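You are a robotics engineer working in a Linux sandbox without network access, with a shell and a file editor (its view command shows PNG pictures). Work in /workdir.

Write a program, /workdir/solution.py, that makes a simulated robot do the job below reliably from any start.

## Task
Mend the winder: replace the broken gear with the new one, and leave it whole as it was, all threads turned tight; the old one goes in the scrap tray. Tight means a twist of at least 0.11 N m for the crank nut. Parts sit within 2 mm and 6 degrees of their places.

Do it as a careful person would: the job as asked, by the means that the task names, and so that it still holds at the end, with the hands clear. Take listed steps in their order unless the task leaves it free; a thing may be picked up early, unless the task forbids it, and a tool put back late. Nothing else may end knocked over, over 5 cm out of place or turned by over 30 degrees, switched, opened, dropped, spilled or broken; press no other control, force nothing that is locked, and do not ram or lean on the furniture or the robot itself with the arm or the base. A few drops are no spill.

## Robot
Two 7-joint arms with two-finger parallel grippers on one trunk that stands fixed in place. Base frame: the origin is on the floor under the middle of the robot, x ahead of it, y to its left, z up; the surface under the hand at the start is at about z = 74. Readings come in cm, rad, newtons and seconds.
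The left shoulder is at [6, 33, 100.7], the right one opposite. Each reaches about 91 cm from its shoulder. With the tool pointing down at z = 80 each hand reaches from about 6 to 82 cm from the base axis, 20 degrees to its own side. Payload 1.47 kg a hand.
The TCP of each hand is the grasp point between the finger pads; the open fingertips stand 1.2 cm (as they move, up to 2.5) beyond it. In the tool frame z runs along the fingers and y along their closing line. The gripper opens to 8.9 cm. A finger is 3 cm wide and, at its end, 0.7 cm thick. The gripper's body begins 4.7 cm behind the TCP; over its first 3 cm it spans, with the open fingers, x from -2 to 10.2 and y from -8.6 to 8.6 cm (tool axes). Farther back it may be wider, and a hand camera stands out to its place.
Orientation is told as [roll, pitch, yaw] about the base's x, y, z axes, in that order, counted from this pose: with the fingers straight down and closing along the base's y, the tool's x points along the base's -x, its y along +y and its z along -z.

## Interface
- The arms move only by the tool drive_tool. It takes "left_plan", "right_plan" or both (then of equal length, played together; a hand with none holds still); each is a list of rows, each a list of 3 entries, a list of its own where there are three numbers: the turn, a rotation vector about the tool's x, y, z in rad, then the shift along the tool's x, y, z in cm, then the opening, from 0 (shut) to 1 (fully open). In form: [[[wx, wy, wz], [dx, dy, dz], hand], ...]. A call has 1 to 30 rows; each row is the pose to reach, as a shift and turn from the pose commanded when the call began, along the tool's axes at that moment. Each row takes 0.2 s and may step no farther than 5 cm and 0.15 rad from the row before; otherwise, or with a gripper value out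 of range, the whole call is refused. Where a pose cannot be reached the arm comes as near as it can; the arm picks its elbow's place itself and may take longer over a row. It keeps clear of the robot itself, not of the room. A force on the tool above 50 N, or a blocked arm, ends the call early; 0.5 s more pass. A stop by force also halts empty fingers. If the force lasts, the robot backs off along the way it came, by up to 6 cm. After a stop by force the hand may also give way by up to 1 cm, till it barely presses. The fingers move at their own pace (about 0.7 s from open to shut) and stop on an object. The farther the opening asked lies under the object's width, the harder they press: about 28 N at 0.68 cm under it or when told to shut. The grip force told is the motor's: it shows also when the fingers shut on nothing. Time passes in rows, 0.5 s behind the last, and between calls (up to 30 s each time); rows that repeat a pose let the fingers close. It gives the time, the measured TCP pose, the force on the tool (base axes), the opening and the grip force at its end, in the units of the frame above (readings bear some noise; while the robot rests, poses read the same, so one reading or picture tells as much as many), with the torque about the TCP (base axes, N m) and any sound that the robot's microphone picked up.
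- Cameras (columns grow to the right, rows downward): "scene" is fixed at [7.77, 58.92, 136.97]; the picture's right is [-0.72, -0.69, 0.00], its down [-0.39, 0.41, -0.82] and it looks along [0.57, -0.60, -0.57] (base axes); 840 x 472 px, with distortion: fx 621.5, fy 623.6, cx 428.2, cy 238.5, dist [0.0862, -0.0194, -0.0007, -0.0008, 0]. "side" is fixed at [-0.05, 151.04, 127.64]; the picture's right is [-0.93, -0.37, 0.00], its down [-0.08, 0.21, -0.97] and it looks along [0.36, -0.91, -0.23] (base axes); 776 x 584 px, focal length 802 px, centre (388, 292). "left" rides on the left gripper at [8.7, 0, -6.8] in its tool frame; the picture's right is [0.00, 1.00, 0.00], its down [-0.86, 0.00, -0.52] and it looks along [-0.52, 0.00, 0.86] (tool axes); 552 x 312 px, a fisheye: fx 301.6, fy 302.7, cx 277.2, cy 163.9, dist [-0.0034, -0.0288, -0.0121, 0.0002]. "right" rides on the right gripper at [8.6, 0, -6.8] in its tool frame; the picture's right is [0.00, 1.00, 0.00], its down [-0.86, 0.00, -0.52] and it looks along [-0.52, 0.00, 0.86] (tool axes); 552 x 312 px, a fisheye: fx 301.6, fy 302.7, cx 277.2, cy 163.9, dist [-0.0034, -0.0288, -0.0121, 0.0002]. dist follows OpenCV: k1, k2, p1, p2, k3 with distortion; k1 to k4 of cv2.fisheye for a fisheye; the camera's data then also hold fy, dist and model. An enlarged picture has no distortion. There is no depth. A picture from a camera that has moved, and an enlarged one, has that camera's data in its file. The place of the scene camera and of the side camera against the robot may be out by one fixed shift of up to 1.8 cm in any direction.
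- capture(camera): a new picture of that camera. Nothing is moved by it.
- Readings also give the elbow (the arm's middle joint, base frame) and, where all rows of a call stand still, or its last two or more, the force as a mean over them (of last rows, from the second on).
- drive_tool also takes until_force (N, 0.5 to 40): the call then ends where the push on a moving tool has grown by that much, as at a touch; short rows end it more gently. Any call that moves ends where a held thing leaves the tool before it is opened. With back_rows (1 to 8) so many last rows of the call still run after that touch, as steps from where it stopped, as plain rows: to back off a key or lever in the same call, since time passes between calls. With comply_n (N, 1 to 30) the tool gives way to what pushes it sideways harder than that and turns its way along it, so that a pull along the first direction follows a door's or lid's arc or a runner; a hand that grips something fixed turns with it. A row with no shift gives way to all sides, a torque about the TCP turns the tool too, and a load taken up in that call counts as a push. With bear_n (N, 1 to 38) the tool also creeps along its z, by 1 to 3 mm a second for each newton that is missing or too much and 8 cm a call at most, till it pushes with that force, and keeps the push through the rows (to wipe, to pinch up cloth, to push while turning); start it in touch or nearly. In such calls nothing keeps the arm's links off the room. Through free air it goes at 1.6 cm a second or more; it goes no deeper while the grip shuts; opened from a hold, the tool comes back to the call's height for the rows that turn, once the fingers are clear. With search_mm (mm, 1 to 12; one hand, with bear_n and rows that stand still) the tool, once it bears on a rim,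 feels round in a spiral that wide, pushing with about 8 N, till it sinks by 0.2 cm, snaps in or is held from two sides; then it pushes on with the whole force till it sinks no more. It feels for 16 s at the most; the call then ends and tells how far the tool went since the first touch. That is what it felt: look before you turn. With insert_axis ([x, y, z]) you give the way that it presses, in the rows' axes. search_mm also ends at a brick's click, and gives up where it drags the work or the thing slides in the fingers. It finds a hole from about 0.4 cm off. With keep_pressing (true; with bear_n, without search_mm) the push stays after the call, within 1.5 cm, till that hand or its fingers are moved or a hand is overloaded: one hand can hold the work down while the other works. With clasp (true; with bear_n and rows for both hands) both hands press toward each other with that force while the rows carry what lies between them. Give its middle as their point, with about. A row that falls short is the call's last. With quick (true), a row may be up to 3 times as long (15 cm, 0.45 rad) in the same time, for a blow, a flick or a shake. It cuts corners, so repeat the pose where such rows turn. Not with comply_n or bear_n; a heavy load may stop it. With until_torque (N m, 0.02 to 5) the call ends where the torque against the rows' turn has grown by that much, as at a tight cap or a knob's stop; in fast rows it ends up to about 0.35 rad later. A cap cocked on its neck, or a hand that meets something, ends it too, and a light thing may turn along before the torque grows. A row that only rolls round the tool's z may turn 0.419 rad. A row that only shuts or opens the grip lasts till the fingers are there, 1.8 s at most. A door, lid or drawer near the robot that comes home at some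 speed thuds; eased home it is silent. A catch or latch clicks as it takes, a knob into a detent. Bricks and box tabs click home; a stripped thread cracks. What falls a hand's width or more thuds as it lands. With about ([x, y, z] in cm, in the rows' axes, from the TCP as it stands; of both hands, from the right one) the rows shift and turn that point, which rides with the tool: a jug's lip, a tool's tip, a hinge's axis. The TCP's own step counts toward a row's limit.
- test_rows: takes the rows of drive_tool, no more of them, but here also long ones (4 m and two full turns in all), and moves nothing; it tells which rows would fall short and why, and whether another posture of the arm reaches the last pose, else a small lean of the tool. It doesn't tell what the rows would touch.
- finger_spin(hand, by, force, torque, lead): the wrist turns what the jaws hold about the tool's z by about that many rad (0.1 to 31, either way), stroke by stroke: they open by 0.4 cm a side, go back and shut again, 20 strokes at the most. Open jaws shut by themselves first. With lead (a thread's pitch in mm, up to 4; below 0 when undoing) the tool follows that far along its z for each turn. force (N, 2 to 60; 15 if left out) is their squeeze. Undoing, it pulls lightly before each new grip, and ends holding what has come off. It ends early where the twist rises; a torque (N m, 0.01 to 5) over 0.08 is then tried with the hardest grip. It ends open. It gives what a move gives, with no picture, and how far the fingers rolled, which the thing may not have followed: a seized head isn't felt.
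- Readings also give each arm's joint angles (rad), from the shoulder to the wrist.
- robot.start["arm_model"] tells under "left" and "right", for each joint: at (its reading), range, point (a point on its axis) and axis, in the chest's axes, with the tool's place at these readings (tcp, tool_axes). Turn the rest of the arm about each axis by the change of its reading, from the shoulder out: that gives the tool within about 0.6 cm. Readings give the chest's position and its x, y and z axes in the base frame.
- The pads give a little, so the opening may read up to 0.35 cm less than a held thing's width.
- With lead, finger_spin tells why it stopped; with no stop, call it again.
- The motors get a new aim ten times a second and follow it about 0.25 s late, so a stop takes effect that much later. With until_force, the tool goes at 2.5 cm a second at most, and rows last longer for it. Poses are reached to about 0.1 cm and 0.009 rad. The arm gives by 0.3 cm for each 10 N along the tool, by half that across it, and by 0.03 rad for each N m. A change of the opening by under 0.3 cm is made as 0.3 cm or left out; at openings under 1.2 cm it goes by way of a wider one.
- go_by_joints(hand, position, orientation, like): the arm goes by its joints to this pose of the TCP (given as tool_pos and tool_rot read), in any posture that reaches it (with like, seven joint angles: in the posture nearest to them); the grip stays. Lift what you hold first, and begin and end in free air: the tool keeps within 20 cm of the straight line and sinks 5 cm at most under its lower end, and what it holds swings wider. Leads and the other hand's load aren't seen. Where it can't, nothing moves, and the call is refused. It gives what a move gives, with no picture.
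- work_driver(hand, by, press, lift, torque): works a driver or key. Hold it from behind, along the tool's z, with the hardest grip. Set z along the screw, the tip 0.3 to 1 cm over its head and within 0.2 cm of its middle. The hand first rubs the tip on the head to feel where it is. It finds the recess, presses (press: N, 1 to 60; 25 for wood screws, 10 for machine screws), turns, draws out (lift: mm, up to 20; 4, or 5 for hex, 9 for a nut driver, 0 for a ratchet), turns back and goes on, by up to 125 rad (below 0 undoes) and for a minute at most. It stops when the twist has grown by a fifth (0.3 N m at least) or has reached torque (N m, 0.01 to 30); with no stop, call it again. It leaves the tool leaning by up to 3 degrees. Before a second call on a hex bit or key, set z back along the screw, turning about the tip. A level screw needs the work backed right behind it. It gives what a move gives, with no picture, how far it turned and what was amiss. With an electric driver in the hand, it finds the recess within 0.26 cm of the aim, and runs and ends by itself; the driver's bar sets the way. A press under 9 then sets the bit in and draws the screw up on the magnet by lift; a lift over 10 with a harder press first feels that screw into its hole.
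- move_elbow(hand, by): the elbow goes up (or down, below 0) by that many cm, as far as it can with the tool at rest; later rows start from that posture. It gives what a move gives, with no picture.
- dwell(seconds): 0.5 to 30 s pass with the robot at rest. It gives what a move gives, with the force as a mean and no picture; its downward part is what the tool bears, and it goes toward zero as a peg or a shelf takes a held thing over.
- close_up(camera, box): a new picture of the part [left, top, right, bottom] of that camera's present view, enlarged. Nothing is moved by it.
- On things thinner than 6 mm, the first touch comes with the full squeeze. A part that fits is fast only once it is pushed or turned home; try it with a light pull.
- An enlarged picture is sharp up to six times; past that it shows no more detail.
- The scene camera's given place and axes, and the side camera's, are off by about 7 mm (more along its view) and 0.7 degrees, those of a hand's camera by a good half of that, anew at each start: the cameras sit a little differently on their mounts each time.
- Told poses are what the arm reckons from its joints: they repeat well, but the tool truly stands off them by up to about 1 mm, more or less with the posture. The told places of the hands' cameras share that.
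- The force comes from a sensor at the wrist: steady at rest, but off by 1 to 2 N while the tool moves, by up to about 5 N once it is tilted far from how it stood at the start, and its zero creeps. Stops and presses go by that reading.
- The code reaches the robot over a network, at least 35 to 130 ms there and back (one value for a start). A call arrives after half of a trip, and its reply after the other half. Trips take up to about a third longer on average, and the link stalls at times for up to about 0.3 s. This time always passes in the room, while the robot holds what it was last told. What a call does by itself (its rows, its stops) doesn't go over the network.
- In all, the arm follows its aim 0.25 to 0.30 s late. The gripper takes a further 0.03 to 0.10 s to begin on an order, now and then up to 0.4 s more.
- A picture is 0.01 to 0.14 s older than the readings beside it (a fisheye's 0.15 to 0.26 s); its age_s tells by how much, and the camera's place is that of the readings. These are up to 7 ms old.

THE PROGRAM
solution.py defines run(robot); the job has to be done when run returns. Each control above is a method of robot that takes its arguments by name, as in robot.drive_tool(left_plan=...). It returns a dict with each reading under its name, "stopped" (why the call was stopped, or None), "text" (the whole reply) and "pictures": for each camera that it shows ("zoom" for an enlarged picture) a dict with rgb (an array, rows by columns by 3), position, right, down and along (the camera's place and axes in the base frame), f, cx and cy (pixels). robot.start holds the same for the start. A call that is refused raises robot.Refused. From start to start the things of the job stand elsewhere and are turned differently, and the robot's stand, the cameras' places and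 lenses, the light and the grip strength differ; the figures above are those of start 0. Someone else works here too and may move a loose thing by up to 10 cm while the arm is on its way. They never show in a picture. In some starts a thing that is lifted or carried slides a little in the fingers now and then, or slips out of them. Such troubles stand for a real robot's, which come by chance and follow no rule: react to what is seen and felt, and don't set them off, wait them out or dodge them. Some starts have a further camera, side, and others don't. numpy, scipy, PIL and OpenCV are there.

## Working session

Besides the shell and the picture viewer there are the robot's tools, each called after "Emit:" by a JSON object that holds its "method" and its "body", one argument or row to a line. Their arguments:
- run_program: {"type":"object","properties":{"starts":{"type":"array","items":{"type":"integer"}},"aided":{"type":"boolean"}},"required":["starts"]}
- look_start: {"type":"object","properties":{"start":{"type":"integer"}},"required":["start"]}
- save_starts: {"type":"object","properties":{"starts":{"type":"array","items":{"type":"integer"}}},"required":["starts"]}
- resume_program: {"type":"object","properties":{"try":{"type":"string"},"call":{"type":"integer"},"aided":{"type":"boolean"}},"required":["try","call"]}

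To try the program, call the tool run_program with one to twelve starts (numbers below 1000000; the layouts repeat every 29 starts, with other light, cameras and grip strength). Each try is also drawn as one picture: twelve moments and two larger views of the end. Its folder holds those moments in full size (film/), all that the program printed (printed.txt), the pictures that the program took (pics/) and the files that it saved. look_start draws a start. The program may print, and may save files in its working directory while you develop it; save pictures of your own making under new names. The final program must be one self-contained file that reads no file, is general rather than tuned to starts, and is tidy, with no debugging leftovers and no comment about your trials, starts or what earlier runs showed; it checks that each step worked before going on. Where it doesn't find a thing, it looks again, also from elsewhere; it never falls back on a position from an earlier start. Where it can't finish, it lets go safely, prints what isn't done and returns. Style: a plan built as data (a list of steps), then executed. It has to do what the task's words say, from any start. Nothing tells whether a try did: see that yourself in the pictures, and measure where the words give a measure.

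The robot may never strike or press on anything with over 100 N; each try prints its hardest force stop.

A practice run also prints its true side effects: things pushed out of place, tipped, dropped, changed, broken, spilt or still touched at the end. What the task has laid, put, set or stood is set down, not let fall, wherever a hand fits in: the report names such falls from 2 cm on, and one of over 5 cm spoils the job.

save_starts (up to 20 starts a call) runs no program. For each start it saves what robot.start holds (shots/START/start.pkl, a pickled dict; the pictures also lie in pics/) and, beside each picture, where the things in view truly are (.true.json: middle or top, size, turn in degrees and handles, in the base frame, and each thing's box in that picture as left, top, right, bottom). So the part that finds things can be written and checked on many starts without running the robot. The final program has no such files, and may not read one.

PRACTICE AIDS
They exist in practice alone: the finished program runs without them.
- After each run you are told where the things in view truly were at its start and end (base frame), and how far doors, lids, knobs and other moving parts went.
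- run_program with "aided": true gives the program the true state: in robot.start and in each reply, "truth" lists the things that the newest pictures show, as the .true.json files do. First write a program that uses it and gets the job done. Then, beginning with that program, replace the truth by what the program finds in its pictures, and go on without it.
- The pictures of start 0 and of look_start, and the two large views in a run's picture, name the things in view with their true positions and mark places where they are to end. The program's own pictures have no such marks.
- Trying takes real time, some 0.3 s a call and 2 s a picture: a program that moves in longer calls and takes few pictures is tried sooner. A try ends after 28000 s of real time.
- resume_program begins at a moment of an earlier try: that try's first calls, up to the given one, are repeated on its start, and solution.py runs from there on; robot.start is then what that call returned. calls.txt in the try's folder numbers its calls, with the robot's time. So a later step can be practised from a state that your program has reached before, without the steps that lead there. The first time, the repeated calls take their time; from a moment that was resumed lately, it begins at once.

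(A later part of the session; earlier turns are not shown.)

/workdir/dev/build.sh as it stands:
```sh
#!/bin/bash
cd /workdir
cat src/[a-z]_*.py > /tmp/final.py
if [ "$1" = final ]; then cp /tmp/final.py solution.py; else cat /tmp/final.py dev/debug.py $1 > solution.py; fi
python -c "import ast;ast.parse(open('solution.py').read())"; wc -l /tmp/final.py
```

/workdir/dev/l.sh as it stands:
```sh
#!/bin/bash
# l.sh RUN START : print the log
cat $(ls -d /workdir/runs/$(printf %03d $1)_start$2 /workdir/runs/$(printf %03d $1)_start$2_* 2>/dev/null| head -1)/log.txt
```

```bash
cd /workdir; cat src/d_hand.py; cat dev/debug.py; cat dev/drop.py
```

```text
# ------------------------------------------------------------------ the hands

DOWN = pose_of(np.diag([-1.0, 1.0, -1.0]))
WIDEST = 8.88
LONGEST = 63.0


class Failure(Exception):
    """The job cannot be finished."""


class Trouble(Exception):
    """Something went wrong that a new look and another attempt may mend."""


class OutOfReach(Trouble):
    """An arm fell short of a pose."""


def yaw_and_lean(tool):
    upright = tool @ DOWN
    yaw = yaw_of(upright)
    return yaw, rotation_vector(rotation(-UP * yaw) @ upright[:3, :3])


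def leaning(pitch):
    """The tool pointing down, but pitched about its closing line; above 0 that lifts its camera."""
    return DOWN @ pose_of(rotation([0, pitch, 0]))


def backed(tool, length):
    return tool @ placed(z=-length)


def between(start, end, step, turn_step=0.12):
    """Poses from just after start to end, in even steps."""
    turn = rotation_vector(start[:3, :3].T @ end[:3, :3])
    count = max(1, math.ceil(distance(start, end) / step), math.ceil(np.linalg.norm(turn) / turn_step))
    return [pose_of(start[:3, :3] @ rotation(turn * share), start[:3, 3] + (end - start)[:3, 3] * share)
            for share in np.arange(1, count + 1) / count]


class Hand:
    """One arm: its readings, the pose last commanded (aim), its camera, and what it holds."""

    def __init__(self, robot, name):
        self.robot, self.name, self.readings = robot, name, robot.start
        self.aim, self.width = self.pose, WIDEST
        self.held, self.grasp, self.held_width = None, None, 0.0
        arm, picture = robot.start["arm_model"][name], robot.start["pictures"][name]
        self.shoulder = np.array(robot.start["chest position"]) + arm["point"][0]
        self.wrist_sign = -np.sign(np.dot(arm["axis"][6], np.array(arm["tool_axes"])[:, 2]))
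        axes = Rotation.from_matrix(np.column_stack([picture["right"], picture["down"], picture["along"]]))
        self.camera = inverse(self.pose) @ pose_of(axes.as_matrix(), picture["position"])
        self.mount, self.calibrated = np.eye(4), False
        self.missed, self.stalled = [], False
        self.first_view = self.view_of(picture)

    @property
    def pose(self):
        axes = Rotation.from_euler("xyz", self.readings[self.name + "_tool_rot"]).as_matrix()
        return pose_of(axes, self.readings[self.name + "_tool_pos"]) @ DOWN

    @property
    def opening(self):
        return self.readings[self.name + "_opening"]

    @property
    def force(self):
        return np.array(self.readings[self.name + "_ft_force"])

    @property
    def joints(self):
        return self.readings[self.name + "_joint angles"]

    @property
    def cramped(self):
        swing, lift, roll = self.joints[:3]
        return self.stalled or abs(swing) + abs(roll) > 2.4 or (lift < -0.25 and abs(roll) > 0.3)

    def azimuth(self, tool):
        x, y, _ = apply(tool, (0, 0, -27)) - self.shoulder
        return math.atan2(y, x)

    def wrist(self, tool):
        """How far the last joint stands from its lower stop at that pose; a full turn brings the upper."""
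        return (yaw_and_lean(tool)[0] - self.azimuth(tool)) % TURN

    def yaw_to(self, tool):
        """The turn about the vertical that brings the tool there without crossing the last joint's stop."""
        told = math.pi + self.wrist_sign * self.joints[6]
        now = told + wrapped(self.wrist(self.aim) - told)
        return self.wrist(tool) - now + self.azimuth(tool) - self.azimuth(self.aim)

    def stretch(self, tool):
        """How far the wrist stands from the shoulder at that pose."""
        flange = apply(tool, (0, 0, -24.7)) - self.shoulder
        along = flange @ tool[:3, 2]
        return math.hypot(along, math.sqrt(flange @ flange - along ** 2) - 7.6)

    def drawn_in(self, tool):
        """That pose, moved level towards the shoulder if the arm is too short for it."""
        inwards = unit((self.shoulder - tool[:3, 3]) * (1, 1, 0))
        return placed(*inwards * 1.1 * max(0, self.stretch(tool) - LONGEST)) @ tool

    def reaches(self, tool):
        return (26 < self.stretch(tool) < LONGEST and 0.5 < self.wrist(tool) < TURN - 0.5
                and all(np.linalg.norm(twist(tool, pose) * (1, 1, 1, 20, 20, 20)) > 3.5 for pose in self.missed))

    def hull(self, opening=None):
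        """Points of the hand and of what it holds, in the tool's frame."""
        opening = round(self.opening, 1) if opening is None else opening
        clouds = [palm_shape(opening).cloud, finger_shape(opening).cloud]
        return np.vstack(clouds + ([apply(self.grasp, self.held.shape.cloud)] if self.held else []))

    def use(self, control, **arguments):
        """Calls one of the robot's controls, and sees from its reply whether the held part is still there."""
        try:
            reply = self.readings = control(**arguments)
        except self.robot.Refused as refusal:
            raise Trouble(f"the {self.name} arm refused a move ({refusal})") from refusal
        if self.held:
            self.held.move_to(self.pose @ self.grasp)
            if self.opening < self.held_width - 0.45 or "left the tool" in (reply["stopped"] or ""):
                part, self.held, self.aim = self.held, None, self.pose
                part.found = part.sure = False
                raise Trouble(f"the {part.name} slipped out of the {self.name} hand")
        return reply

    def play(self, poses, **options):
        steps = [inverse(self.aim) @ pose for pose in poses]
        rows = [[rotation_vector(step[:3, :3]).tolist(), step[:3, 3].tolist(), self.width / WIDEST] for step in steps]
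        return self.use(self.robot.drive_tool, **{self.name + "_plan": rows}, **options)

    def feel_in(self):
        """Bears down lightly and feels round till what it holds sinks onto its guide."""
        self.play([self.aim], bear_n=5, search_mm=2, insert_axis=(-self.aim[2, :3]).tolist())
        self.aim = self.pose

    def drive(self, poses, **options):
        """Plays up to 30 poses; False if a touch ended it early."""
        start, reply = self.aim, self.play(poses, **options)
        end, pose = poses[-1], self.pose
        if reply["stopped"] and "row's line" in reply["stopped"]:
            way = unit((end - start)[:3, 3])
            line = min([start, *poses], key=lambda row: distance(row, pose))
            self.aim = pose_of(line[:3, :3], line[:3, 3] + way * (way @ (pose - line)[:3, 3]))
        elif reply["stopped"]:
            self.aim = pose
            raise Trouble(f"the {self.name} arm was stopped: {reply['stopped']}")
        elif distance(pose, end) > (0.25 if "out of reach" in reply["text"] else 1):
            self.aim, self.stalled = pose, True
            self.missed.append(end)
            raise OutOfReach(f"the {self.name} arm fell short")
        elif np.linalg.norm(self.force) < 1.8:
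            self.aim = pose_of(rotation(0.3 * rotation_vector(pose[:3, :3] @ end[:3, :3].T)) @ end[:3, :3],
                               0.7 * end[:3, 3] + 0.3 * pose[:3, 3])
        else:
            self.aim = end
        return not reply["stopped"]

    def follow(self, poses, **options):
        while poses:
            turned = np.cumsum([np.linalg.norm(rotation_vector(a[:3, :3].T @ b[:3, :3]))
                                for a, b in zip([self.aim, *poses], poses[:30])])
            count = int(np.sum(turned < 2.6))
            if not self.drive(poses[:count], **options):
                return False
            poses = poses[count:]
        return True

    def glide(self, goal, step=1.5, **options):
        return self.follow(between(self.aim, goal, step), **options)

    def open_to(self, width):
        if abs(width - self.width) > 0.01 or abs(width - self.opening) > 0.3:
            self.width = width
            self.drive([self.aim])

    def hold(self, part, grasp):
        """Notes that the part now lies in the fingers, at grasp in the tool's frame."""
        self.held, self.grasp, self.held_width = part, grasp, self.opening
        part.move_to(self.pose @ grasp)

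    def let_go(self, width):
        self.held = None
        self.open_to(width)

    def repose(self):
        """Keeps the tool's pose, but takes the posture in which the shoulder swings freely ahead, if it can."""
        self.stalled = False
        with contextlib.suppress(Trouble):
            self.use(self.robot.go_by_joints, hand=self.name, position=self.readings[self.name + "_tool_pos"],
                     orientation=self.readings[self.name + "_tool_rot"],
                     like=[0, 0.3, 0, self.joints[3], 0, *self.joints[5:]])
            self.aim = self.pose

    def spin(self, **options):
        reply = self.use(self.robot.finger_spin, hand=self.name, **options)
        self.aim, self.width = self.pose, self.opening
        return reply["stopped"] or "", reply["fingers rolled"]

    def view_of(self, picture):
        return View(picture, self.pose @ self.camera, self.mount, Body(finger_shape(self.opening), self.pose))

    def picture(self, points=None):
        """A new picture, enlarged on the given points."""
        if points is None:
            reply = self.robot.capture(camera=self.name)
        else:
            lens = self.first_view
            pixels = lens.project(apply(lens.told @ inverse(self.pose @ self.camera), points))
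            limits = np.array(lens.rgb.shape[1::-1])
            low, high = np.clip(pixels.min(axis=0) - 12, 0, limits), np.clip(pixels.max(axis=0) + 12, 0, limits)
            size = np.minimum(np.clip((high - low).max(), 120, 420), limits)
            corner = np.clip((low + high - size) / 2, 0, limits - size)
            reply = self.robot.close_up(camera=self.name, box=[int(v) for v in (*corner, *(corner + size))])
        return self.view_of(reply["pictures"][self.name if points is None else "zoom"])


# ------------------------------------------------------------------ the room

class Terrain:
    """The height of everything known on the table; behind the board it rises, as the leaflet does."""

    CELL = 0.4
    GRID = np.dstack(np.meshgrid(np.arange(0, 120, CELL), np.arange(-90, 90, CELL)))

    def __init__(self, board, bodies):
        behind = (self.GRID - board.pose[:2, 3]) @ board.pose[:2, 1] - 16.5
        ramp = board.pose[2, 3] + np.clip(1.9 * behind, 0, 30)
        tops = np.zeros(ramp.shape, np.float32)
        solids = [apply(body.pose, corners) for body in [board, *bodies] for corners, _ in body.shape.solids]
        for corners in sorted(solids, key=lambda corners: corners[:, 2].max()):
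            cv2.fillConvexPoly(tops, cv2.convexHull(self.cells(corners)), float(corners[:, 2].max()))
        self.heights = {0: np.maximum(tops, ramp).astype(np.float32)}

    def cells(self, points):
        cells = np.round((points[..., :2] - self.GRID[0, 0]) / self.CELL)
        return np.clip(cells, 0, np.array(self.GRID.shape[1::-1]) - 1).astype(np.int32)

    def height(self, points, margin=0.0):
        """The greatest height within margin of each point; with a margin below 0, the least."""
        reach = round(margin / self.CELL)
        if reach not in self.heights:
            disc = cv2.getStructuringElement(cv2.MORPH_ELLIPSE, (2 * abs(reach) + 1,) * 2)
            self.heights[reach] = (cv2.dilate if reach > 0 else cv2.erode)(self.heights[0], disc)
        cells = self.cells(np.asarray(points))
        return self.heights[reach][cells[..., 1], cells[..., 0]]

    def clearance(self, points, margin=1.2):
        return float(np.min(points[:, 2] - self.height(points, margin)))

    def above(self, tool, hull, gap=0.9, least=0.0):
        """The tool's pose raised till the hull clears everything by gap."""
        return raised(tool, max(least, gap - self.clearance(apply(tool, hull))))

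    def route(self, hand, goal):
        """Poses from the hand's aim to goal that pass over everything, and no higher than they must."""
        start, hull, step = hand.aim, hand.hull(), 2.2 if hand.held else 3.5
        (yaw, lean), (_, goal_lean), turn = yaw_and_lean(start), yaw_and_lean(goal), hand.yaw_to(goal)
        count = math.ceil(max(1, distance(start, goal) / step, (abs(turn) + np.linalg.norm(goal_lean - lean)) / 0.12))
        line = [pose_of(rotation(UP * (yaw + turn * share)) @ rotation(lean + (goal_lean - lean) * share),
                        start[:3, 3] + (goal - start)[:3, 3] * share) @ DOWN for share in np.linspace(0, 1, count + 1)]
        line = [hand.drawn_in(pose) for pose in line]
        needed = [self.above(pose, hull, gap=0.8)[2, 3] for pose in line]
        poses = [start]
        for i, pose in enumerate(line):
            height = min(max(needed[:i + 2]), max(needed[max(i - 1, 0):]))
            if i or height > start[2, 3] + 0.1:
                poses += between(poses[-1], raised(pose, height - pose[2, 3]), step + 0.3, 0.125)
        return poses[1:] + between(poses[-1], goal, step)


# ================= debugging wrapper (not part of the final program)
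import time as _time, pickle as _pickle, traceback as _tb, os as _os, sys as _sys
np.set_printoptions(precision=2, suppress=True, linewidth=200)
_D = dict(log=None, n=0, calls=0, truth={}, t=0, depth=0, t0=_time.time(), mender=None)
_NAMES = {"winder": "winder base", "nut": "crank nut", "cone": "winding cone", "crank": "winder crank", "guard": "gear guard", "pinion": "spindle pinion", "idler": "idler gear"}
def _log(*a):
    if _D["log"] is None: _D["log"] = open("log.txt", "w")
    print(f"[{_D['calls']:3d} {_D['t']:5.0f}]" + " " * _D["depth"], *a, file=_D["log"], flush=True)
def _desc(T): return f"[{T[0,3]:.2f} {T[1,3]:.2f} {T[2,3]:.2f}] y{math.degrees(yaw_of(T)):.1f} t{math.degrees(tilt_of(T)):.1f}"
def _versus(part, pose):
    t = _D["truth"].get(_NAMES.get(part.name, part.name))
    if not t: return ""
    c = Body(part.shape).corners(); mid = (c.min(0) + c.max(0)) / 2
    mid = {"winder": (-4.9, 0, 5.3), "new gear": (0, 0, 1.64), "broken gear": (0, 0, 1.64), "scrap tray": (0, 0, 1.0)}.get(part.name, mid)
    dy = math.degrees(wrapped(yaw_of(pose) - math.radians(t["yaw"]), part.period or TURN / 4))
    return f" | err {apply(pose, mid) - t['centre']} dyaw {dy:.1f} tilt {t['tilt']}"
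class _Robot:
    def __init__(s, r): s.r, s.start, s.Refused = r, r.start, r.Refused; s.take(r.start)
    def take(s, r):
        _D["t"] = r.get("t", _D["t"])
        for t in r.get("truth") or []:
            if "centre" in t: _D["truth"][t["name"]] = t
    def __getattr__(s, name):
        def call(**k):
            _D["calls"] += 1
            try: r = getattr(s.r, name)(**k)
            except s.Refused as e: _log("REFUSED", name, e); raise
            s.take(r); _D["last"] = r
            if name not in ("capture", "close_up"):
                h = k.get("hand") or ("right" if "right_plan" in k else "left"); plan = k.get(h + "_plan")
                opts = {a: b for a, b in k.items() if not a.endswith("_plan") and a != "hand"}
                extra = [l for l in r["text"].split("\n") if not l.startswith(("left", "right", "chest", "t:", "stopped"))]
                _log(f". {h[0]} {name[:5]} {len(plan) if plan else ''} {opts or ''} ->", r[h + "_tool_pos"], r[h + "_tool_rot"], "F", r[h + "_ft_force"], "T", r[h + "_torque"], "o", r[h + "_opening"], "J", [round(r[h + "_joint angles"][i], 1) for i in range(7)], (r["stopped"] or "").replace("stopped in ", "").replace(f" ({h} hand)", "").replace("the force on the tool ", "F ")[:150], " ".join(extra)[:200])
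            return r
        return call
def _trace(cls, name):
    f = getattr(cls, name)
    def g(self, *a, **k):
        _D["mender"] = self
        if name == "carry_out":
            _pickle.dump(dict(step=[i for i, s in enumerate(PLAN) if s[1] is a[0] and s[2] == a[1]][0], board=self.bench.board.pose.tolist(),
                parts={n: (q.pose.tolist(), q.found, q.sure, q in self.bench.base.riders) for n, q in self.bench.parts.items()},
                hands=[(h.aim.tolist(), h.width, h.mount.tolist(), h.calibrated, h is self.active) for h in self.hands]), open(f"state_{_D['calls']}.pkl", "wb"))
        _log(name, *[getattr(x, "name", x if isinstance(x, str) else "") for x in a]); _D["depth"] += 1
        try: return f(self, *a, **k)
        except Trouble as e:
            if not getattr(e, "logged", 0): _log("TROUBLE", e); e.logged = 1
            raise
        finally:
            _D["depth"] -= 1
            if name in ("locate", "review", "see_held", "release"):
                p = a[0].held if name == "see_held" else a[-1]
                if p: _log(f"= {p.name} {_desc(p.pose)} seat {np.array(self.bench.off_seat(p))}{_versus(p, p.pose)}")
            if name == "calibrate": _log("= mount", a[0].mount[:3, 3], np.degrees(rotation_vector(a[0].mount[:3, :3])))
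    g.__name__ = name; setattr(cls, name, g)
for _c, _ns in ((Lookout, "calibrate inspect locate survey withdraw hunt examine"), (Mender, "choose_grasp approach stand_up set_down lift see_held carry release lay park line_up insert review recover carry_out")):
    for _n in _ns.split():
        if hasattr(_c, _n): _trace(_c, _n)
def _overlay(v, bodies, others):
    im = v.rgb[..., ::-1].copy()
    for b in bodies:
        P, t = b.edges(v.eye); sh = v.shows(P, others); P, t = P[sh], t[sh]
        if len(P) < 3: continue
        off, g, cl, sc = v.match(P, t, 0.05)
        for q, o, c, s in zip(v.project(P), off, cl, sc):
            cv2.circle(im, (int(q[0] * 8), int(q[1] * 8)), 6, (0, 255, 0) if c > .5 and abs(o) < max(.04, 1.2 / s) else (255, 0, 255), -1, cv2.LINE_AA, 3)
    return im
_best_fit = Lookout.best_fit
def _bf(self, part, views, *a, **k):
    t0 = _time.process_time(); b = _best_fit(self, part, views, *a, **k); v = views[-1]
    _log(f"fit {part.name} v{[getattr(x, 'n', 0) for x in views]} {a} score {b.score:.2f} n{b.seen:.0f} {'flat' if b.sigma[2] < .05 else 'free'} {_desc(b.pose)}{_versus(part, b.pose)} {_time.process_time() - t0:.1f}s")
    cv2.imwrite(f"o{getattr(v, 'n', 0):03d}_{part.name.replace(' ', '')}.jpg", _overlay(v, [b], self.bench.others(part)))
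    return b
Lookout.best_fit = _bf
_sightings = Lookout.sightings
def _sg(self, part, views, *a):
    t0 = _time.process_time(); S = _sightings(self, part, views, *a)
    _log(f"sight {part.name} v{[getattr(x, 'n', 0) for x in views]} {a[0]} {_time.process_time() - t0:.0f}s " + (f"{S[0].score:.2f} {_desc(S[0].pose)}{_versus(part, S[0].pose)} next " + " ".join(f"{s.score:.2f}/t{math.degrees(tilt_of(s.pose)):.0f}" for s in S[1:] if distance(s.pose, S[0].pose) > 0.6 or abs(tilt_of(s.pose) - tilt_of(S[0].pose)) > 0.3)[:40] if S else "nothing"))
    if S: cv2.imwrite(f"o{getattr(views[-1], 'n', 0):03d}_sight.jpg", _overlay(views[-1], S[:1], self.bench.others(part)))
    return S
Lookout.sightings = _sg
_fit = fit
def fit(b, views, others=(), *a, **k):
    r = _fit(b, views, others, *a, **k); who = _sys._getframe(1).f_code.co_name
    if who not in ("fitted", "<genexpr>", "<listcomp>"):
        _log(f"fit in {who} v{[getattr(x, 'n', 0) for x in views]} score {b.score:.2f} n{b.seen:.0f} {_desc(b.pose)}")
        cv2.imwrite(f"o{getattr(views[-1], 'n', 0):03d}_{who}.jpg", _overlay(views[-1], [b], others))
    return r
_picture = Hand.picture
def _pic(self, *a, **k):
    v = _picture(self, *a, **k); _D["n"] += 1; v.n = _D["n"]
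    p = list(_D["last"]["pictures"].values())[0]; m = _D["mender"]
    _pickle.dump(dict(pic={**p, "rgb": cv2.imencode(".png", np.asarray(p["rgb"]))[1]}, told=v.told, mount=self.mount.copy(), tool=self.pose, opening=self.opening, hand=self.name,
                      truth=dict(_D["truth"]), parts={n: (q.pose, q.found, q in m.bench.base.riders) for n, q in m.bench.parts.items()}, board=m.bench.board.pose), open(f"v{v.n:03d}.pkl", "wb"))
    return v
Hand.picture = _pic
_run = run
_STATE = None
def _resumed(robot):
    now = robot.start; st = _STATE["start"]; robot.start = st
    for p in st["pictures"].values(): p["rgb"] = np.zeros((312, 552, 3), np.uint8)
    init = Mender.__init__
    def new_init(self, r):
        init(self, r); b = self.bench; b.board.pose = np.array(_STATE["board"]); b.base.riders = []
        for n, (pose, found, sure, on) in _STATE["parts"].items():
            q = b.parts[n]; q.pose, q.found, q.sure = np.array(pose), found, sure
            if on: b.base.riders.append(q)
        for h, (aim, width, mount, cal, act) in zip(self.hands, _STATE["hands"]):
            h.aim, h.width, h.mount[:] = np.array(aim), width, np.array(mount)
            if "left_tool_pos" in now: h.readings = now
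            else: h.readings = robot.dwell(seconds=0.5)
            h.calibrated = cal
            if act: self.active = h
        if _STATE.get("lost"):
            for h in self.hands: h.aim, h.width = h.pose, h.opening
            q = b.parts[PLAN[_STATE["step"]][2]]; b.unmount(q); q.found = q.sure = False
            q.move_to(placed(*(self.active.pose[:3, 3] - q.middle())) @ q.pose)
    Mender.__init__ = new_init; Mender.survey = lambda self: None
    _D["calls"] = _STATE["call"]; _D["n"] = 100
    _STATE["plan"] = list(PLAN); co = Mender.carry_out
    def skip(self, action, name):
        i = [i for i, s in enumerate(PLAN) if s[1] is action and s[2] == name][0]
        if _STATE["step"] <= i <= _STATE["last"]: co(self, action, name)
    Mender.carry_out = skip
    robot.dwell = robot.r.dwell
def run(robot):
    try:
        robot = _Robot(robot)
        if _STATE: _resumed(robot)
        _run(robot)
    except Exception: _log("\n".join(l for l in _tb.format_exc().split("\n") if "^^" not in l and "~~" not in l and " in g" not in l and "try: return" not in l)); print(_tb.format_exc()[-200:])
    print(f"calls {_D['calls']} pictures {_D['n']} t {_D['t']:.0f} real {_time.time() - _D['t0']:.0f}")

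import random as _random
_RNG = _random.Random(); _DROP = dict(p=0.3, armed=False, left=3)
_drive, _lift = Hand.drive, Mender.lift
def _lift2(self, hand, part):
    _lift(self, hand, part); _DROP["armed"] = _RNG.random() < _DROP["p"] and _DROP["left"] > 0 and (_DROP.get("only") is None or part.name in _DROP["only"])
def _drive2(self, poses, **options):
    if self.held and _DROP["armed"] and len(poses) > 2 and not options:
        _DROP["armed"] = False; _DROP["left"] -= 1
        k = _RNG.choice([0, len(poses) - 1] + 2 * list(range(len(poses)))); poses = poses[:k + 2][:30]
        steps = [inverse(self.aim) @ pose for pose in poses]
        rows = [[rotation_vector(s[:3, :3]).tolist(), s[:3, 3].tolist(), (self.width if i < k else self.held_width + 1.2) / WIDEST] for i, s in enumerate(steps)]
        self.width = self.held_width + 1.2; self.held_width = 99
        _log("FORCED DROP", self.held.name, k); print("forced", self.held.name, end="; ")
        self.use(self.robot.drive_tool, **{self.name + "_plan": rows})
    return _drive(self, poses, **options)
Hand.drive, Mender.lift = _drive2, _lift2
```

```bash
cd /workdir; cat dev/resume.py; ls runs/048_start163 | head -50; ls runs/048_start163/*/ | grep state; dev/l.sh 48 163 | sed -n 1,400p | grep -n -E "carry_out|FORCED|TROUBLE|park" | head -60
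```

```text
# resume.py RUN CALL [LAST_STEP] [extra.py] : build solution.py to go on from that saved state
import sys,pickle,glob,os,numpy as np
a=sys.argv[1].split('.'); d=glob.glob(f'/workdir/runs/{int(a[0]):03d}_start{a[1]}')[0]; n=int(d.split('start')[-1].split('_')[0])
st=pickle.load(open(f'{d}/state_{sys.argv[2].split(":")[0]}.pkl','rb')); s=pickle.load(open(f'/workdir/shots/{n}/start.pkl','rb'))
def plain(x):
    if isinstance(x,dict): return {k:plain(v) for k,v in x.items() if k not in('rgb','text','truth','scene','side')}
    if isinstance(x,(list,tuple,np.ndarray)): return [plain(v) for v in x]
    return x.item() if isinstance(x,np.generic) else x
st=plain(st); st.update(start=plain(s),call=int(sys.argv[2].split(':')[-1]),lost=':' in sys.argv[2],last=int(sys.argv[3]) if len(sys.argv)>3 else 99)
open('/tmp/state.py','w').write(f'_STATE = {st!r}\n'+(open(sys.argv[4]).read() if len(sys.argv)>4 else ''))
os.system('/workdir/dev/build.sh /tmp/state.py')
calls.txt
film
film.png
log.txt
o000_survey.jpg
o001_winder.jpg
o002_winder.jpg
o003_winder.jpg
o004_winder.jpg
o005_calibrate.jpg
o005_winder.jpg
o006_scraptray.jpg
o007_sight.jpg
o009_newgear.jpg
o009_sight.jpg
o009_sightings.jpg
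o010_winder.jpg
o011_see_held.jpg
o012_cone.jpg
o013_winder.jpg
o014_sight.jpg
o016_nut.jpg
o016_sight.jpg
o016_sightings.jpg
o017_nut.jpg
o018_see_held.jpg
o019_nut.jpg
o020_winder.jpg
o021_sight.jpg
o023_crank.jpg
o023_sight.jpg
o023_sightings.jpg
o024_crank.jpg
o025_see_held.jpg
o026_crank.jpg
o027_winder.jpg
o028_see_held.jpg
o029_guard.jpg
o030_winder.jpg
o031_scraptray.jpg
o031_see_held.jpg
o032_brokengear.jpg
o033_study_wheels.jpg
o033_winder.jpg
o034_newgear.jpg
o035_newgear.jpg
o036_newgear.jpg
o037_calibrate.jpg
o037_newgear.jpg
o038_newgear.jpg
41:[ 23    97] carry_out  cone
54:[ 30   124]  park left
83:[ 40   140] carry_out  nut
101:[ 52   348]  park left
104:[ 52   348]     FORCED DROP nut 6
106:[ 53   351]     TROUBLE the nut slipped out of the left hand
160:[ 69   388]  park left
189:[ 79   403] carry_out  crank
201:[ 85   414]  park left
204:[ 85   414]     FORCED DROP crank 0
206:[ 86   416]     TROUBLE the crank slipped out of the left hand
249:[102   497]  park left
278:[112   513] carry_out  guard
291:[119   527]  park left
320:[129   546] carry_out  broken gear
362:[146   573] carry_out  winder
384:[148   576] carry_out  new gear
```

```bash
cd /workdir; ls runs/048_start163 | grep state; python dev/resume.py 48.163 194 7
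```

```text
state_112.pkl
state_129.pkl
state_146.pkl
state_148.pkl
state_194.pkl
state_23.pkl
state_40.pkl
state_79.pkl
1837 /tmp/final.py
```

Emit:
{"method": "resume_program", "body": {
  "try": "048_start163",
  "call": 194
}}

```text
start 163: the program ran to its end; ended at 759 s after 37 calls; force stops 0; side effects: none; picture: runs/052_start163/film.png
truly, at the start (base frame, cm): winder base middle [60.2, 15.7, 80.1], turned -101.0 degrees; new gear middle [67.3, -15.5, 76.4], turned 10.0 degrees; gear guard middle [60.0, 14.5, 78.8], turned -101.0 degrees; winder crank middle [58.9, 9.0, 80.7], turned -101.0 degrees; winding cone middle [61.2, 20.2, 83.3], turned -101.0 degrees; crank nut middle [59.3, 10.8, 80.9], turned -101.0 degrees; broken gear middle [59.3, 10.8, 78.3], turned -101.0 degrees; scrap tray top [49.9, -6.4, 75.2], turned -135.0 degrees; scrap tray middle [49.9, -6.4, 75.8], turned 135.0 degrees; winder parts board middle [57.6, 7.3, 74.4], turned -94.0 degrees; winder leaflet middle [87.3, 4.0, 87.3], turned -89.0 degrees
truly, at the end (base frame, cm): winder base middle [60.2, 15.7, 80.1], turned -101.0 degrees; new gear middle [59.3, 10.8, 78.3], turned -13.0 degrees; spindle pinion middle [61.2, 20.3, 78.3], turned -102.0 degrees; gear guard middle [60.0, 14.5, 78.8], turned -101.0 degrees; winder crank middle [68.2, -0.3, 76.9], turned -102.0 degrees; winding cone middle [41.1, 16.5, 78.7], turned -101.0 degrees; crank nut middle [68.5, 6.7, 75.5], turned 27.0 degrees; broken gear middle [49.9, -6.5, 76.8], turned -101.0 degrees; scrap tray top [49.9, -6.4, 75.2], turned -135.0 degrees; lavender soap middle [57.0, 60.0, 75.0], turned -95.0 degrees; cedar ring middle [58.0, 68.0, 74.8], turned 90.0 degrees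; folded jumper middle [40.4, 75.5, 78.3], turned -89.0 degrees; folded jumper middle [41.0, 76.3, 75.8], turned -91.0 degrees; woollens tray middle [38.5, 78.5, 75.1], turned -90.0 degrees; scrap tray middle [49.9, -6.4, 75.8], turned 135.0 degrees
calls 231 pictures 107 t 759 real 771
```

```bash
cd /workdir; dev/build.sh
```

```text
1837 /tmp/final.py
```

Emit:
{"method": "run_program", "body": {
  "starts": [172,173,174,175,176,177,178,179,180,181,182,183]
}}

```text
start 172: the program ran to its end; ended at 1219 s after 325 calls; force stops 0; side effects: none; picture: runs/053_start172/film.png
truly, at the start (base frame, cm): winder base middle [72.1, 13.9, 80.1], turned -99.0 degrees; new gear middle [78.8, -11.1, 76.4], turned 92.0 degrees; gear guard middle [71.9, 12.8, 78.8], turned -99.0 degrees; winder crank middle [71.0, 7.2, 80.7], turned -99.0 degrees; winding cone middle [72.8, 18.5, 83.3], turned -99.0 degrees; crank nut middle [71.3, 9.0, 80.9], turned -99.0 degrees; broken gear middle [71.3, 9.0, 78.3], turned -99.0 degrees; scrap tray top [62.6, -6.2, 75.2], turned -1.0 degrees; scrap tray middle [62.6, -6.2, 75.8], turned -91.0 degrees
truly, at the end (base frame, cm): winder base middle [72.1, 13.9, 80.1], turned -99.0 degrees; new gear middle [71.3, 9.0, 78.3], turned 84.0 degrees; gear guard middle [71.9, 12.7, 78.8], turned -99.0 degrees; winder crank middle [71.1, 7.2, 80.7], turned -96.0 degrees; winding cone middle [72.8, 18.5, 83.3], turned -99.0 degrees; crank nut middle [71.3, 9.0, 80.9], turned 73.0 degrees; broken gear middle [62.6, -6.3, 76.8], turned -99.0 degrees; scrap tray top [62.6, -6.2, 75.2], turned -1.0 degrees; lavender soap middle [67.0, 70.0, 75.0], turned -95.0 degrees
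the crank slipped out of the left hand; looking again
the fingers did not close on the new gear; looking again
calls 325 pictures 75 t 1219 real 2065

start 173: the program ran to its end; ended at 830 s after 236 calls; force stops 0; side effects: none; picture: runs/053_start173/film.png
truly, at the start (base frame, cm): winder base middle [58.6, 3.5, 80.1], turned -87.0 degrees; new gear middle [64.9, -16.4, 76.4], turned 70.0 degrees; gear guard middle [58.6, 2.4, 78.8], turned -87.0 degrees; winder crank middle [58.9, -3.2, 80.7], turned -87.0 degrees; winding cone middle [58.3, 8.2, 83.3], turned -87.0 degrees; crank nut middle [58.8, -1.4, 80.9], turned -87.0 degrees; broken gear middle [58.8, -1.4, 78.3], turned -87.0 degrees; scrap tray top [50.7, -14.1, 75.2], turned -7.0 degrees; scrap tray middle [50.7, -14.1, 75.8], turned -97.0 degrees; winder parts board middle [58.5, 6.3, 74.4], turned -97.0 degrees
truly, at the end (base frame, cm): winder base middle [58.6, 3.5, 80.1], turned -87.0 degrees; new gear middle [58.8, -1.4, 78.3], turned 92.0 degrees; gear guard middle [58.6, 2.4, 78.8], turned -87.0 degrees; winder crank middle [58.8, -3.2, 80.7], turned -88.0 degrees; winding cone middle [58.3, 8.2, 83.3], turned -87.0 degrees; crank nut middle [58.8, -1.4, 80.9], turned -126.0 degrees; broken gear middle [50.7, -14.1, 76.8], turned -87.0 degrees; scrap tray top [50.7, -14.1, 75.2], turned -7.0 degrees; lavender soap middle [57.0, 65.0, 75.0], turned -95.0 degrees; scrap tray middle [50.7, -14.1, 75.8], turned -97.0 degrees; cedar ring middle [58.0, 73.0, 74.8], turned 90.0 degrees; folded jumper middle [40.4, 80.5, 78.3], turned -89.0 degrees; folded jumper middle [41.0, 81.3, 75.8], turned -91.0 degrees
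calls 236 pictures 53 t 830 real 1541

start 174: the program ran to its end; ended at 803 s after 223 calls; force stops 0; side effects: none; picture: runs/053_start174/film.png
truly, at the start (base frame, cm): winder base middle [60.4, 18.4, 80.1], turned -119.0 degrees; new gear middle [64.1, -11.7, 76.4], turned -112.0 degrees; gear guard middle [59.8, 17.5, 78.8], turned -119.0 degrees; winder crank middle [57.1, 12.6, 80.7], turned -119.0 degrees; winding cone middle [62.7, 22.5, 83.3], turned -119.0 degrees; crank nut middle [57.9, 14.2, 80.9], turned -119.0 degrees; broken gear middle [57.9, 14.2, 78.3], turned -119.0 degrees; scrap tray top [52.2, -2.5, 75.2], turned -4.0 degrees; scrap tray middle [52.2, -2.5, 75.8], turned -94.0 degrees; winder parts board middle [58.9, 18.3, 74.4], turned -94.0 degrees
truly, at the end (base frame, cm): winder base middle [60.3, 18.5, 80.1], turned -120.0 degrees; new gear middle [57.8, 14.2, 78.3], turned -119.0 degrees; gear guard middle [59.7, 17.5, 78.8], turned -120.0 degrees; winder crank middle [57.0, 12.6, 80.7], turned -119.0 degrees; winding cone middle [62.6, 22.5, 83.3], turned -120.0 degrees; crank nut middle [57.8, 14.2, 80.9], turned -26.0 degrees; broken gear middle [52.3, -2.6, 76.8], turned -120.0 degrees; scrap tray top [52.2, -2.6, 75.2], turned -4.0 degrees; lavender soap middle [57.0, 70.0, 75.0], turned -95.0 degrees; winder parts board middle [58.9, 18.3, 74.4], turned -94.0 degrees; cedar ring middle [58.0, 78.0, 74.8], turned 90.0 degrees
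calls 223 pictures 49 t 803 real 1527

start 175: the program ran to its end; ended at 877 s after 256 calls; force stops 0; side effects: none; picture: runs/053_start175/film.png
truly, at the start (base frame, cm): winder base middle [63.8, 19.9, 80.1], turned -93.0 degrees; new gear middle [71.1, -14.5, 76.4], turned 44.0 degrees; gear guard middle [63.7, 18.8, 78.8], turned -93.0 degrees; winder crank middle [63.4, 13.2, 80.7], turned -93.0 degrees; winding cone middle [64.0, 24.6, 83.3], turned -93.0 degrees; crank nut middle [63.5, 15.0, 80.9], turned -93.0 degrees; broken gear middle [63.5, 15.0, 78.3], turned -93.0 degrees; scrap tray top [52.7, -1.8, 75.2], turned 9.0 degrees; scrap tray middle [52.7, -1.8, 75.8], turned -81.0 degrees; winder parts board middle [59.4, 18.7, 74.4], turned -90.0 degrees
truly, at the end (base frame, cm): winder base middle [63.6, 19.9, 80.1], turned -94.0 degrees; new gear middle [63.3, 15.0, 78.3], turned 84.0 degrees; gear guard middle [63.5, 18.7, 78.8], turned -94.0 degrees; winder crank middle [63.1, 13.1, 80.7], turned -96.0 degrees; winding cone middle [64.0, 24.5, 83.3], turned -94.0 degrees; crank nut middle [63.2, 15.0, 80.9], turned 107.0 degrees; broken gear middle [52.8, -1.8, 76.8], turned -94.0 degrees; scrap tray top [52.7, -1.8, 75.2], turned 9.0 degrees; lavender soap middle [57.0, 70.0, 75.0], turned -95.0 degrees; winder parts board middle [59.4, 18.7, 74.4], turned -90.0 degrees; cedar ring middle [58.0, 78.0, 74.8], turned 90.0 degrees
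calls 256 pictures 56 t 877 real 1554

start 176: the program ran to its end; ended at 931 s after 259 calls; force stops 0; side effects: none; picture: runs/053_start176/film.png
truly, at the start (base frame, cm): winder base middle [55.1, 20.1, 80.1], turned -91.0 degrees; new gear middle [69.5, -6.9, 76.4], turned 95.0 degrees; spindle pinion middle [55.2, 24.8, 78.3], turned -91.0 degrees; gear guard middle [55.1, 19.0, 78.8], turned -91.0 degrees; winder crank middle [55.0, 13.4, 80.7], turned -91.0 degrees; winding cone middle [55.2, 24.8, 83.3], turned -91.0 degrees; crank nut middle [55.0, 15.2, 80.9], turned -91.0 degrees; broken gear middle [55.0, 15.2, 78.3], turned -91.0 degrees; scrap tray top [56.0, 0.2, 75.2], turned 71.0 degrees; scrap tray middle [56.0, 0.2, 75.8], turned -19.0 degrees; winder parts board middle [58.3, 11.6, 74.4], turned -89.0 degrees; lavender soap middle [57.0, 65.0, 75.0], turned -95.0 degrees; winder leaflet middle [86.0, 12.6, 87.3], turned -89.0 degrees; cedar ring middle [58.0, 73.0, 74.8], turned 90.0 degrees
truly, at the end (base frame, cm): winder base middle [55.0, 20.1, 80.1], turned -91.0 degrees; new gear middle [54.9, 15.2, 78.3], turned 89.0 degrees; spindle pinion middle [55.1, 24.8, 78.3], turned -92.0 degrees; gear guard middle [55.0, 18.9, 78.8], turned -91.0 degrees; winder crank middle [54.9, 13.4, 80.7], turned -91.0 degrees; winding cone middle [55.1, 24.8, 83.3], turned -92.0 degrees; crank nut middle [54.9, 15.1, 80.9], turned -96.0 degrees; broken gear middle [56.1, 0.3, 76.8], turned -91.0 degrees; scrap tray top [56.0, 0.2, 75.2], turned 71.0 degrees; lavender soap middle [57.0, 65.0, 75.0], turned -95.0 degrees; cedar ring middle [58.0, 73.0, 74.8], turned 90.0 degrees; folded jumper middle [40.4, 80.5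, 78.3], turned -89.0 degrees; folded jumper middle [41.0, 81.3, 75.8], turned -91.0 degrees; winder parts board middle [58.3, 11.6, 74.4], turned -89.0 degrees
the guard slipped out of the left hand; looking again
calls 259 pictures 59 t 931 real 1684

start 177: the program ran to its end; ended at 844 s after 245 calls; force stops 0; side effects: none; picture: runs/053_start177/film.png
truly, at the start (base frame, cm): winder base middle [58.0, 12.2, 80.1], turned -68.0 degrees; new gear middle [63.3, -22.7, 76.4], turned -25.0 degrees; gear guard middle [58.5, 11.1, 78.8], turned -68.0 degrees; winder crank middle [60.6, 5.9, 80.7], turned -68.0 degrees; winding cone middle [56.3, 16.5, 83.3], turned -68.0 degrees; crank nut middle [59.9, 7.6, 80.9], turned -68.0 degrees; broken gear middle [59.9, 7.6, 78.3], turned -68.0 degrees; scrap tray top [51.2, -14.0, 75.2], turned -4.0 degrees; scrap tray middle [51.2, -14.0, 75.8], turned -94.0 degrees; winder parts board middle [58.1, 6.7, 74.4], turned -94.0 degrees
truly, at the end (base frame, cm): winder base middle [58.1, 12.2, 80.1], turned -68.0 degrees; new gear middle [59.9, 7.7, 78.3], turned -68.0 degrees; gear guard middle [58.5, 11.1, 78.8], turned -68.0 degrees; winder crank middle [60.6, 6.0, 80.7], turned -68.0 degrees; winding cone middle [56.3, 16.5, 83.3], turned -68.0 degrees; crank nut middle [59.9, 7.7, 80.9], turned -61.0 degrees; broken gear middle [51.3, -14.0, 76.8], turned -67.0 degrees; scrap tray top [51.2, -14.0, 75.2], turned -4.0 degrees; lavender soap middle [57.0, 60.0, 75.0], turned -95.0 degrees; cedar ring middle [58.0, 68.0, 74.8], turned 90.0 degrees; folded jumper middle [40.4, 75.5, 78.3], turned -89.0 degrees; folded jumper middle [41.0, 76.3, 75.8], turned -91.0 degrees;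 scrap tray middle [51.2, -14.0, 75.8], turned -94.0 degrees; woollens tray middle [38.5, 78.5, 75.1], turned -90.0 degrees
calls 245 pictures 54 t 844 real 1550

start 178: the program ran to its end; ended at 850 s after 243 calls; force stops 0; side effects: none; picture: runs/053_start178/film.png
truly, at the start (base frame, cm): winder base middle [61.8, 10.5, 80.1], turned -75.0 degrees; new gear middle [70.9, -32.3, 76.4], turned -132.0 degrees; gear guard middle [62.1, 9.4, 78.8], turned -75.0 degrees; winder crank middle [63.5, 3.9, 80.7], turned -75.0 degrees; winding cone middle [60.6, 15.0, 83.3], turned -75.0 degrees; crank nut middle [63.1, 5.7, 80.9], turned -75.0 degrees; broken gear middle [63.1, 5.7, 78.3], turned -75.0 degrees; scrap tray top [65.9, -14.9, 75.2], turned -50.0 degrees; winder parts board middle [63.4, -3.7, 74.4], turned -90.0 degrees; scrap tray middle [65.9, -14.9, 75.8], turned -140.0 degrees
truly, at the end (base frame, cm): winder base middle [61.8, 10.5, 80.1], turned -75.0 degrees; new gear middle [63.1, 5.7, 78.3], turned -75.0 degrees; gear guard middle [62.1, 9.4, 78.8], turned -76.0 degrees; winder crank middle [63.5, 3.9, 80.7], turned -75.0 degrees; winding cone middle [60.7, 15.0, 83.3], turned -76.0 degrees; crank nut middle [63.1, 5.7, 80.9], turned -158.0 degrees; broken gear middle [65.9, -14.9, 76.8], turned -75.0 degrees; scrap tray top [65.9, -14.9, 75.2], turned -50.0 degrees; folded jumper middle [45.4, 65.5, 78.3], turned -89.0 degrees; lavender soap middle [62.0, 50.0, 75.0], turned -95.0 degrees; folded jumper middle [46.0, 66.3, 75.8], turned -91.0 degrees; cedar ring middle [63.0, 58.0, 74.8], turned 90.0 degrees; woollens tray middle [43.5, 68.5, 75.1], turned -90.0 degrees; scrap tray middle [65.9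, -14.9, 75.8], turned -140.0 degrees
calls 243 pictures 55 t 850 real 1569

start 179: the program ran to its end; ended at 804 s after 233 calls; force stops 0; side effects: none; picture: runs/053_start179/film.png
truly, at the start (base frame, cm): winder base middle [55.3, 6.0, 80.1], turned -102.0 degrees; new gear middle [65.8, -27.8, 76.4], turned -23.0 degrees; gear guard middle [55.0, 4.9, 78.8], turned -102.0 degrees; winder crank middle [53.9, -0.6, 80.7], turned -102.0 degrees; winding cone middle [56.2, 10.6, 83.3], turned -102.0 degrees; crank nut middle [54.3, 1.2, 80.9], turned -102.0 degrees; broken gear middle [54.3, 1.2, 78.3], turned -102.0 degrees; scrap tray top [52.0, -25.5, 75.2], turned -104.0 degrees; scrap tray middle [52.0, -25.5, 75.8], turned 166.0 degrees; winder parts board middle [58.0, -0.4, 74.4], turned -94.0 degrees
truly, at the end (base frame, cm): winder base middle [55.2, 6.0, 80.1], turned -102.0 degrees; new gear middle [54.2, 1.2, 78.3], turned -12.0 degrees; gear guard middle [55.0, 4.9, 78.8], turned -102.0 degrees; winder crank middle [53.8, -0.5, 80.7], turned -102.0 degrees; winding cone middle [56.1, 10.6, 83.3], turned -103.0 degrees; crank nut middle [54.2, 1.2, 80.9], turned -94.0 degrees; broken gear middle [51.9, -25.4, 76.8], turned -101.0 degrees; scrap tray top [52.0, -25.4, 75.2], turned -104.0 degrees; lavender soap middle [57.0, 55.0, 75.0], turned -95.0 degrees; scrap tray middle [52.0, -25.4, 75.8], turned 166.0 degrees; cedar ring middle [58.0, 63.0, 74.8], turned 90.0 degrees; folded jumper middle [40.4, 70.5, 78.3], turned -89.0 degrees; folded jumper middle [41.0, 71.3, 75.8], turned -91.0 degrees; woollens tray middle [38.5, 73.5, 75.1], turned -90.0 degrees
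calls 233 pictures 54 t 804 real 1500

start 180: the program ran to its end; ended at 874 s after 245 calls; force stops 0; side effects: none; picture: runs/053_start180/film.png
truly, at the start (base frame, cm): winder base middle [58.6, 10.3, 80.1], turned -102.0 degrees; new gear middle [67.0, -15.4, 76.4], turned -51.0 degrees; spindle pinion middle [59.6, 14.9, 78.3], turned -102.0 degrees; gear guard middle [58.4, 9.2, 78.8], turned -102.0 degrees; winder crank middle [57.2, 3.7, 80.7], turned -102.0 degrees; winding cone middle [59.6, 14.9, 83.3], turned -102.0 degrees; crank nut middle [57.6, 5.5, 80.9], turned -102.0 degrees; broken gear middle [57.6, 5.5, 78.3], turned -102.0 degrees; scrap tray top [51.3, -11.7, 75.2], turned -4.0 degrees; scrap tray middle [51.3, -11.7, 75.8], turned -94.0 degrees; winder parts board middle [58.1, 9.1, 74.4], turned -94.0 degrees
truly, at the end (base frame, cm): winder base middle [58.6, 10.3, 80.1], turned -102.0 degrees; new gear middle [57.5, 5.5, 78.3], turned -12.0 degrees; spindle pinion middle [59.6, 14.9, 78.3], turned -102.0 degrees; gear guard middle [58.4, 9.2, 78.8], turned -102.0 degrees; winder crank middle [57.2, 3.7, 80.7], turned -102.0 degrees; winding cone middle [59.6, 14.9, 83.3], turned -102.0 degrees; crank nut middle [57.5, 5.5, 80.9], turned 103.0 degrees; broken gear middle [51.3, -11.7, 76.8], turned -102.0 degrees; scrap tray top [51.3, -11.7, 75.2], turned -4.0 degrees; lavender soap middle [57.0, 65.0, 75.0], turned -95.0 degrees; cedar ring middle [58.0, 73.0, 74.8], turned 90.0 degrees; folded jumper middle [40.4, 80.5, 78.3], turned -89.0 degrees; scrap tray middle [51.3, -11.7, 75.8], turned -94.0 degrees; folded jumper middle [41.0, 81.3, 75.8], turned -91.0 degrees
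calls 245 pictures 54 t 874 real 1620

start 181: the program ran to its end; ended at 1070 s after 285 calls; force stops 0; side effects: none; picture: runs/053_start181/film.png
truly, at the start (base frame, cm): winder base middle [62.1, 5.8, 80.1], turned -100.0 degrees; new gear middle [69.8, -21.7, 76.4], turned 96.0 degrees; gear guard middle [61.9, 4.7, 78.8], turned -100.0 degrees; winder crank middle [61.0, -0.9, 80.7], turned -100.0 degrees; winding cone middle [62.8, 10.4, 83.3], turned -100.0 degrees; crank nut middle [61.3, 0.9, 80.9], turned -100.0 degrees; broken gear middle [61.3, 0.9, 78.3], turned -100.0 degrees; scrap tray top [50.7, -18.0, 75.2], turned -64.0 degrees; scrap tray middle [50.7, -18.0, 75.8], turned -154.0 degrees; winder parts board middle [59.1, 0.3, 74.4], turned -93.0 degrees; lavender soap middle [57.0, 55.0, 75.0], turned -95.0 degrees
truly, at the end (base frame, cm): winder base middle [62.1, 5.7, 80.1], turned -100.0 degrees; new gear middle [61.2, 0.9, 78.3], turned 80.0 degrees; gear guard middle [61.9, 4.6, 78.8], turned -100.0 degrees; winder crank middle [61.0, -0.9, 80.7], turned -100.0 degrees; winding cone middle [62.8, 10.3, 83.3], turned -102.0 degrees; crank nut middle [61.2, 0.9, 80.9], turned 161.0 degrees; broken gear middle [50.8, -18.0, 76.8], turned -99.0 degrees; scrap tray top [50.7, -18.0, 75.2], turned -64.0 degrees; lavender soap middle [57.0, 55.0, 75.0], turned -95.0 degrees; folded jumper middle [40.4, 70.5, 78.3], turned -89.0 degrees; cedar ring middle [58.0, 63.0, 74.8], turned 90.0 degrees; folded jumper middle [41.0, 71.3, 75.8], turned -91.0 degrees; scrap tray middle [50.7, -18.0, 75.8], turned -154.0 degrees; woollens tray middle [38.5, 73.5, 75.1], turned -90.0 degrees
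something is in the way of the cone; looking again
the guard slipped out of the left hand; looking again
calls 285 pictures 64 t 1070 real 1955

start 182: the program ran to its end; ended at 840 s after 241 calls; force stops 0; side effects: none; picture: runs/053_start182/film.png
truly, at the start (base frame, cm): winder base middle [55.4, 22.8, 80.1], turned -108.0 degrees; new gear middle [70.1, -9.5, 76.4], turned 33.0 degrees; gear guard middle [55.0, 21.8, 78.8], turned -108.0 degrees; winder crank middle [53.3, 16.5, 80.7], turned -108.0 degrees; winding cone middle [56.9, 27.3, 83.3], turned -108.0 degrees; crank nut middle [53.8, 18.2, 80.9], turned -108.0 degrees; broken gear middle [53.8, 18.2, 78.3], turned -108.0 degrees; scrap tray top [54.1, 4.1, 75.2], turned -87.0 degrees; scrap tray middle [54.1, 4.1, 75.8], turned -177.0 degrees; winder parts board middle [57.7, 17.7, 74.4], turned -85.0 degrees
truly, at the end (base frame, cm): winder base middle [55.3, 22.9, 80.1], turned -109.0 degrees; new gear middle [53.7, 18.2, 78.3], turned 71.0 degrees; gear guard middle [55.0, 21.8, 78.8], turned -109.0 degrees; winder crank middle [53.2, 16.5, 80.7], turned -109.0 degrees; winding cone middle [56.9, 27.3, 83.3], turned -110.0 degrees; crank nut middle [53.7, 18.2, 80.9], turned 93.0 degrees; broken gear middle [54.1, 4.1, 76.8], turned -109.0 degrees; scrap tray top [54.1, 4.1, 75.2], turned -87.0 degrees; winder parts board middle [57.7, 17.7, 74.4], turned -85.0 degrees; lavender soap middle [57.0, 75.0, 75.0], turned -95.0 degrees
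calls 241 pictures 54 t 840 real 1505

start 183: the program ran to its end; ended at 838 s after 236 calls; force stops 0; side effects: none; picture: runs/053_start183/film.png
truly, at the start (base frame, cm): winder base middle [56.7, 11.2, 80.1], turned -66.0 degrees; new gear middle [64.2, -15.5, 76.4], turned -19.0 degrees; gear guard middle [57.1, 10.2, 78.8], turned -66.0 degrees; winder crank middle [59.4, 5.1, 80.7], turned -66.0 degrees; winding cone middle [54.8, 15.5, 83.3], turned -66.0 degrees; crank nut middle [58.7, 6.7, 80.9], turned -66.0 degrees; broken gear middle [58.7, 6.7, 78.3], turned -66.0 degrees; scrap tray top [50.7, -15.2, 75.2], turned -6.0 degrees; scrap tray middle [50.7, -15.2, 75.8], turned -96.0 degrees; winder parts board middle [58.1, 5.4, 74.4], turned -96.0 degrees; lavender soap middle [57.0, 60.0, 75.0], turned -95.0 degrees
truly, at the end (base frame, cm): winder base middle [56.7, 11.2, 80.1], turned -66.0 degrees; new gear middle [58.6, 6.7, 78.3], turned 22.0 degrees; gear guard middle [57.1, 10.2, 78.8], turned -66.0 degrees; winder crank middle [59.3, 5.1, 80.7], turned -68.0 degrees; winding cone middle [54.8, 15.5, 83.3], turned -66.0 degrees; crank nut middle [58.6, 6.7, 80.9], turned -105.0 degrees; broken gear middle [50.8, -15.1, 76.8], turned -66.0 degrees; scrap tray top [50.7, -15.2, 75.2], turned -6.0 degrees; lavender soap middle [57.0, 60.0, 75.0], turned -95.0 degrees; cedar ring middle [58.0, 68.0, 74.8], turned 90.0 degrees; folded jumper middle [40.4, 75.5, 78.3], turned -89.0 degrees; scrap tray middle [50.7, -15.2, 75.8], turned -96.0 degrees; folded jumper middle [41.0, 76.3, 75.8], turned -91.0 degrees; woollens tray middle [38.5, 78.5, 75.1], turned -90.0 degrees
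calls 236 pictures 52 t 838 real 1535
```

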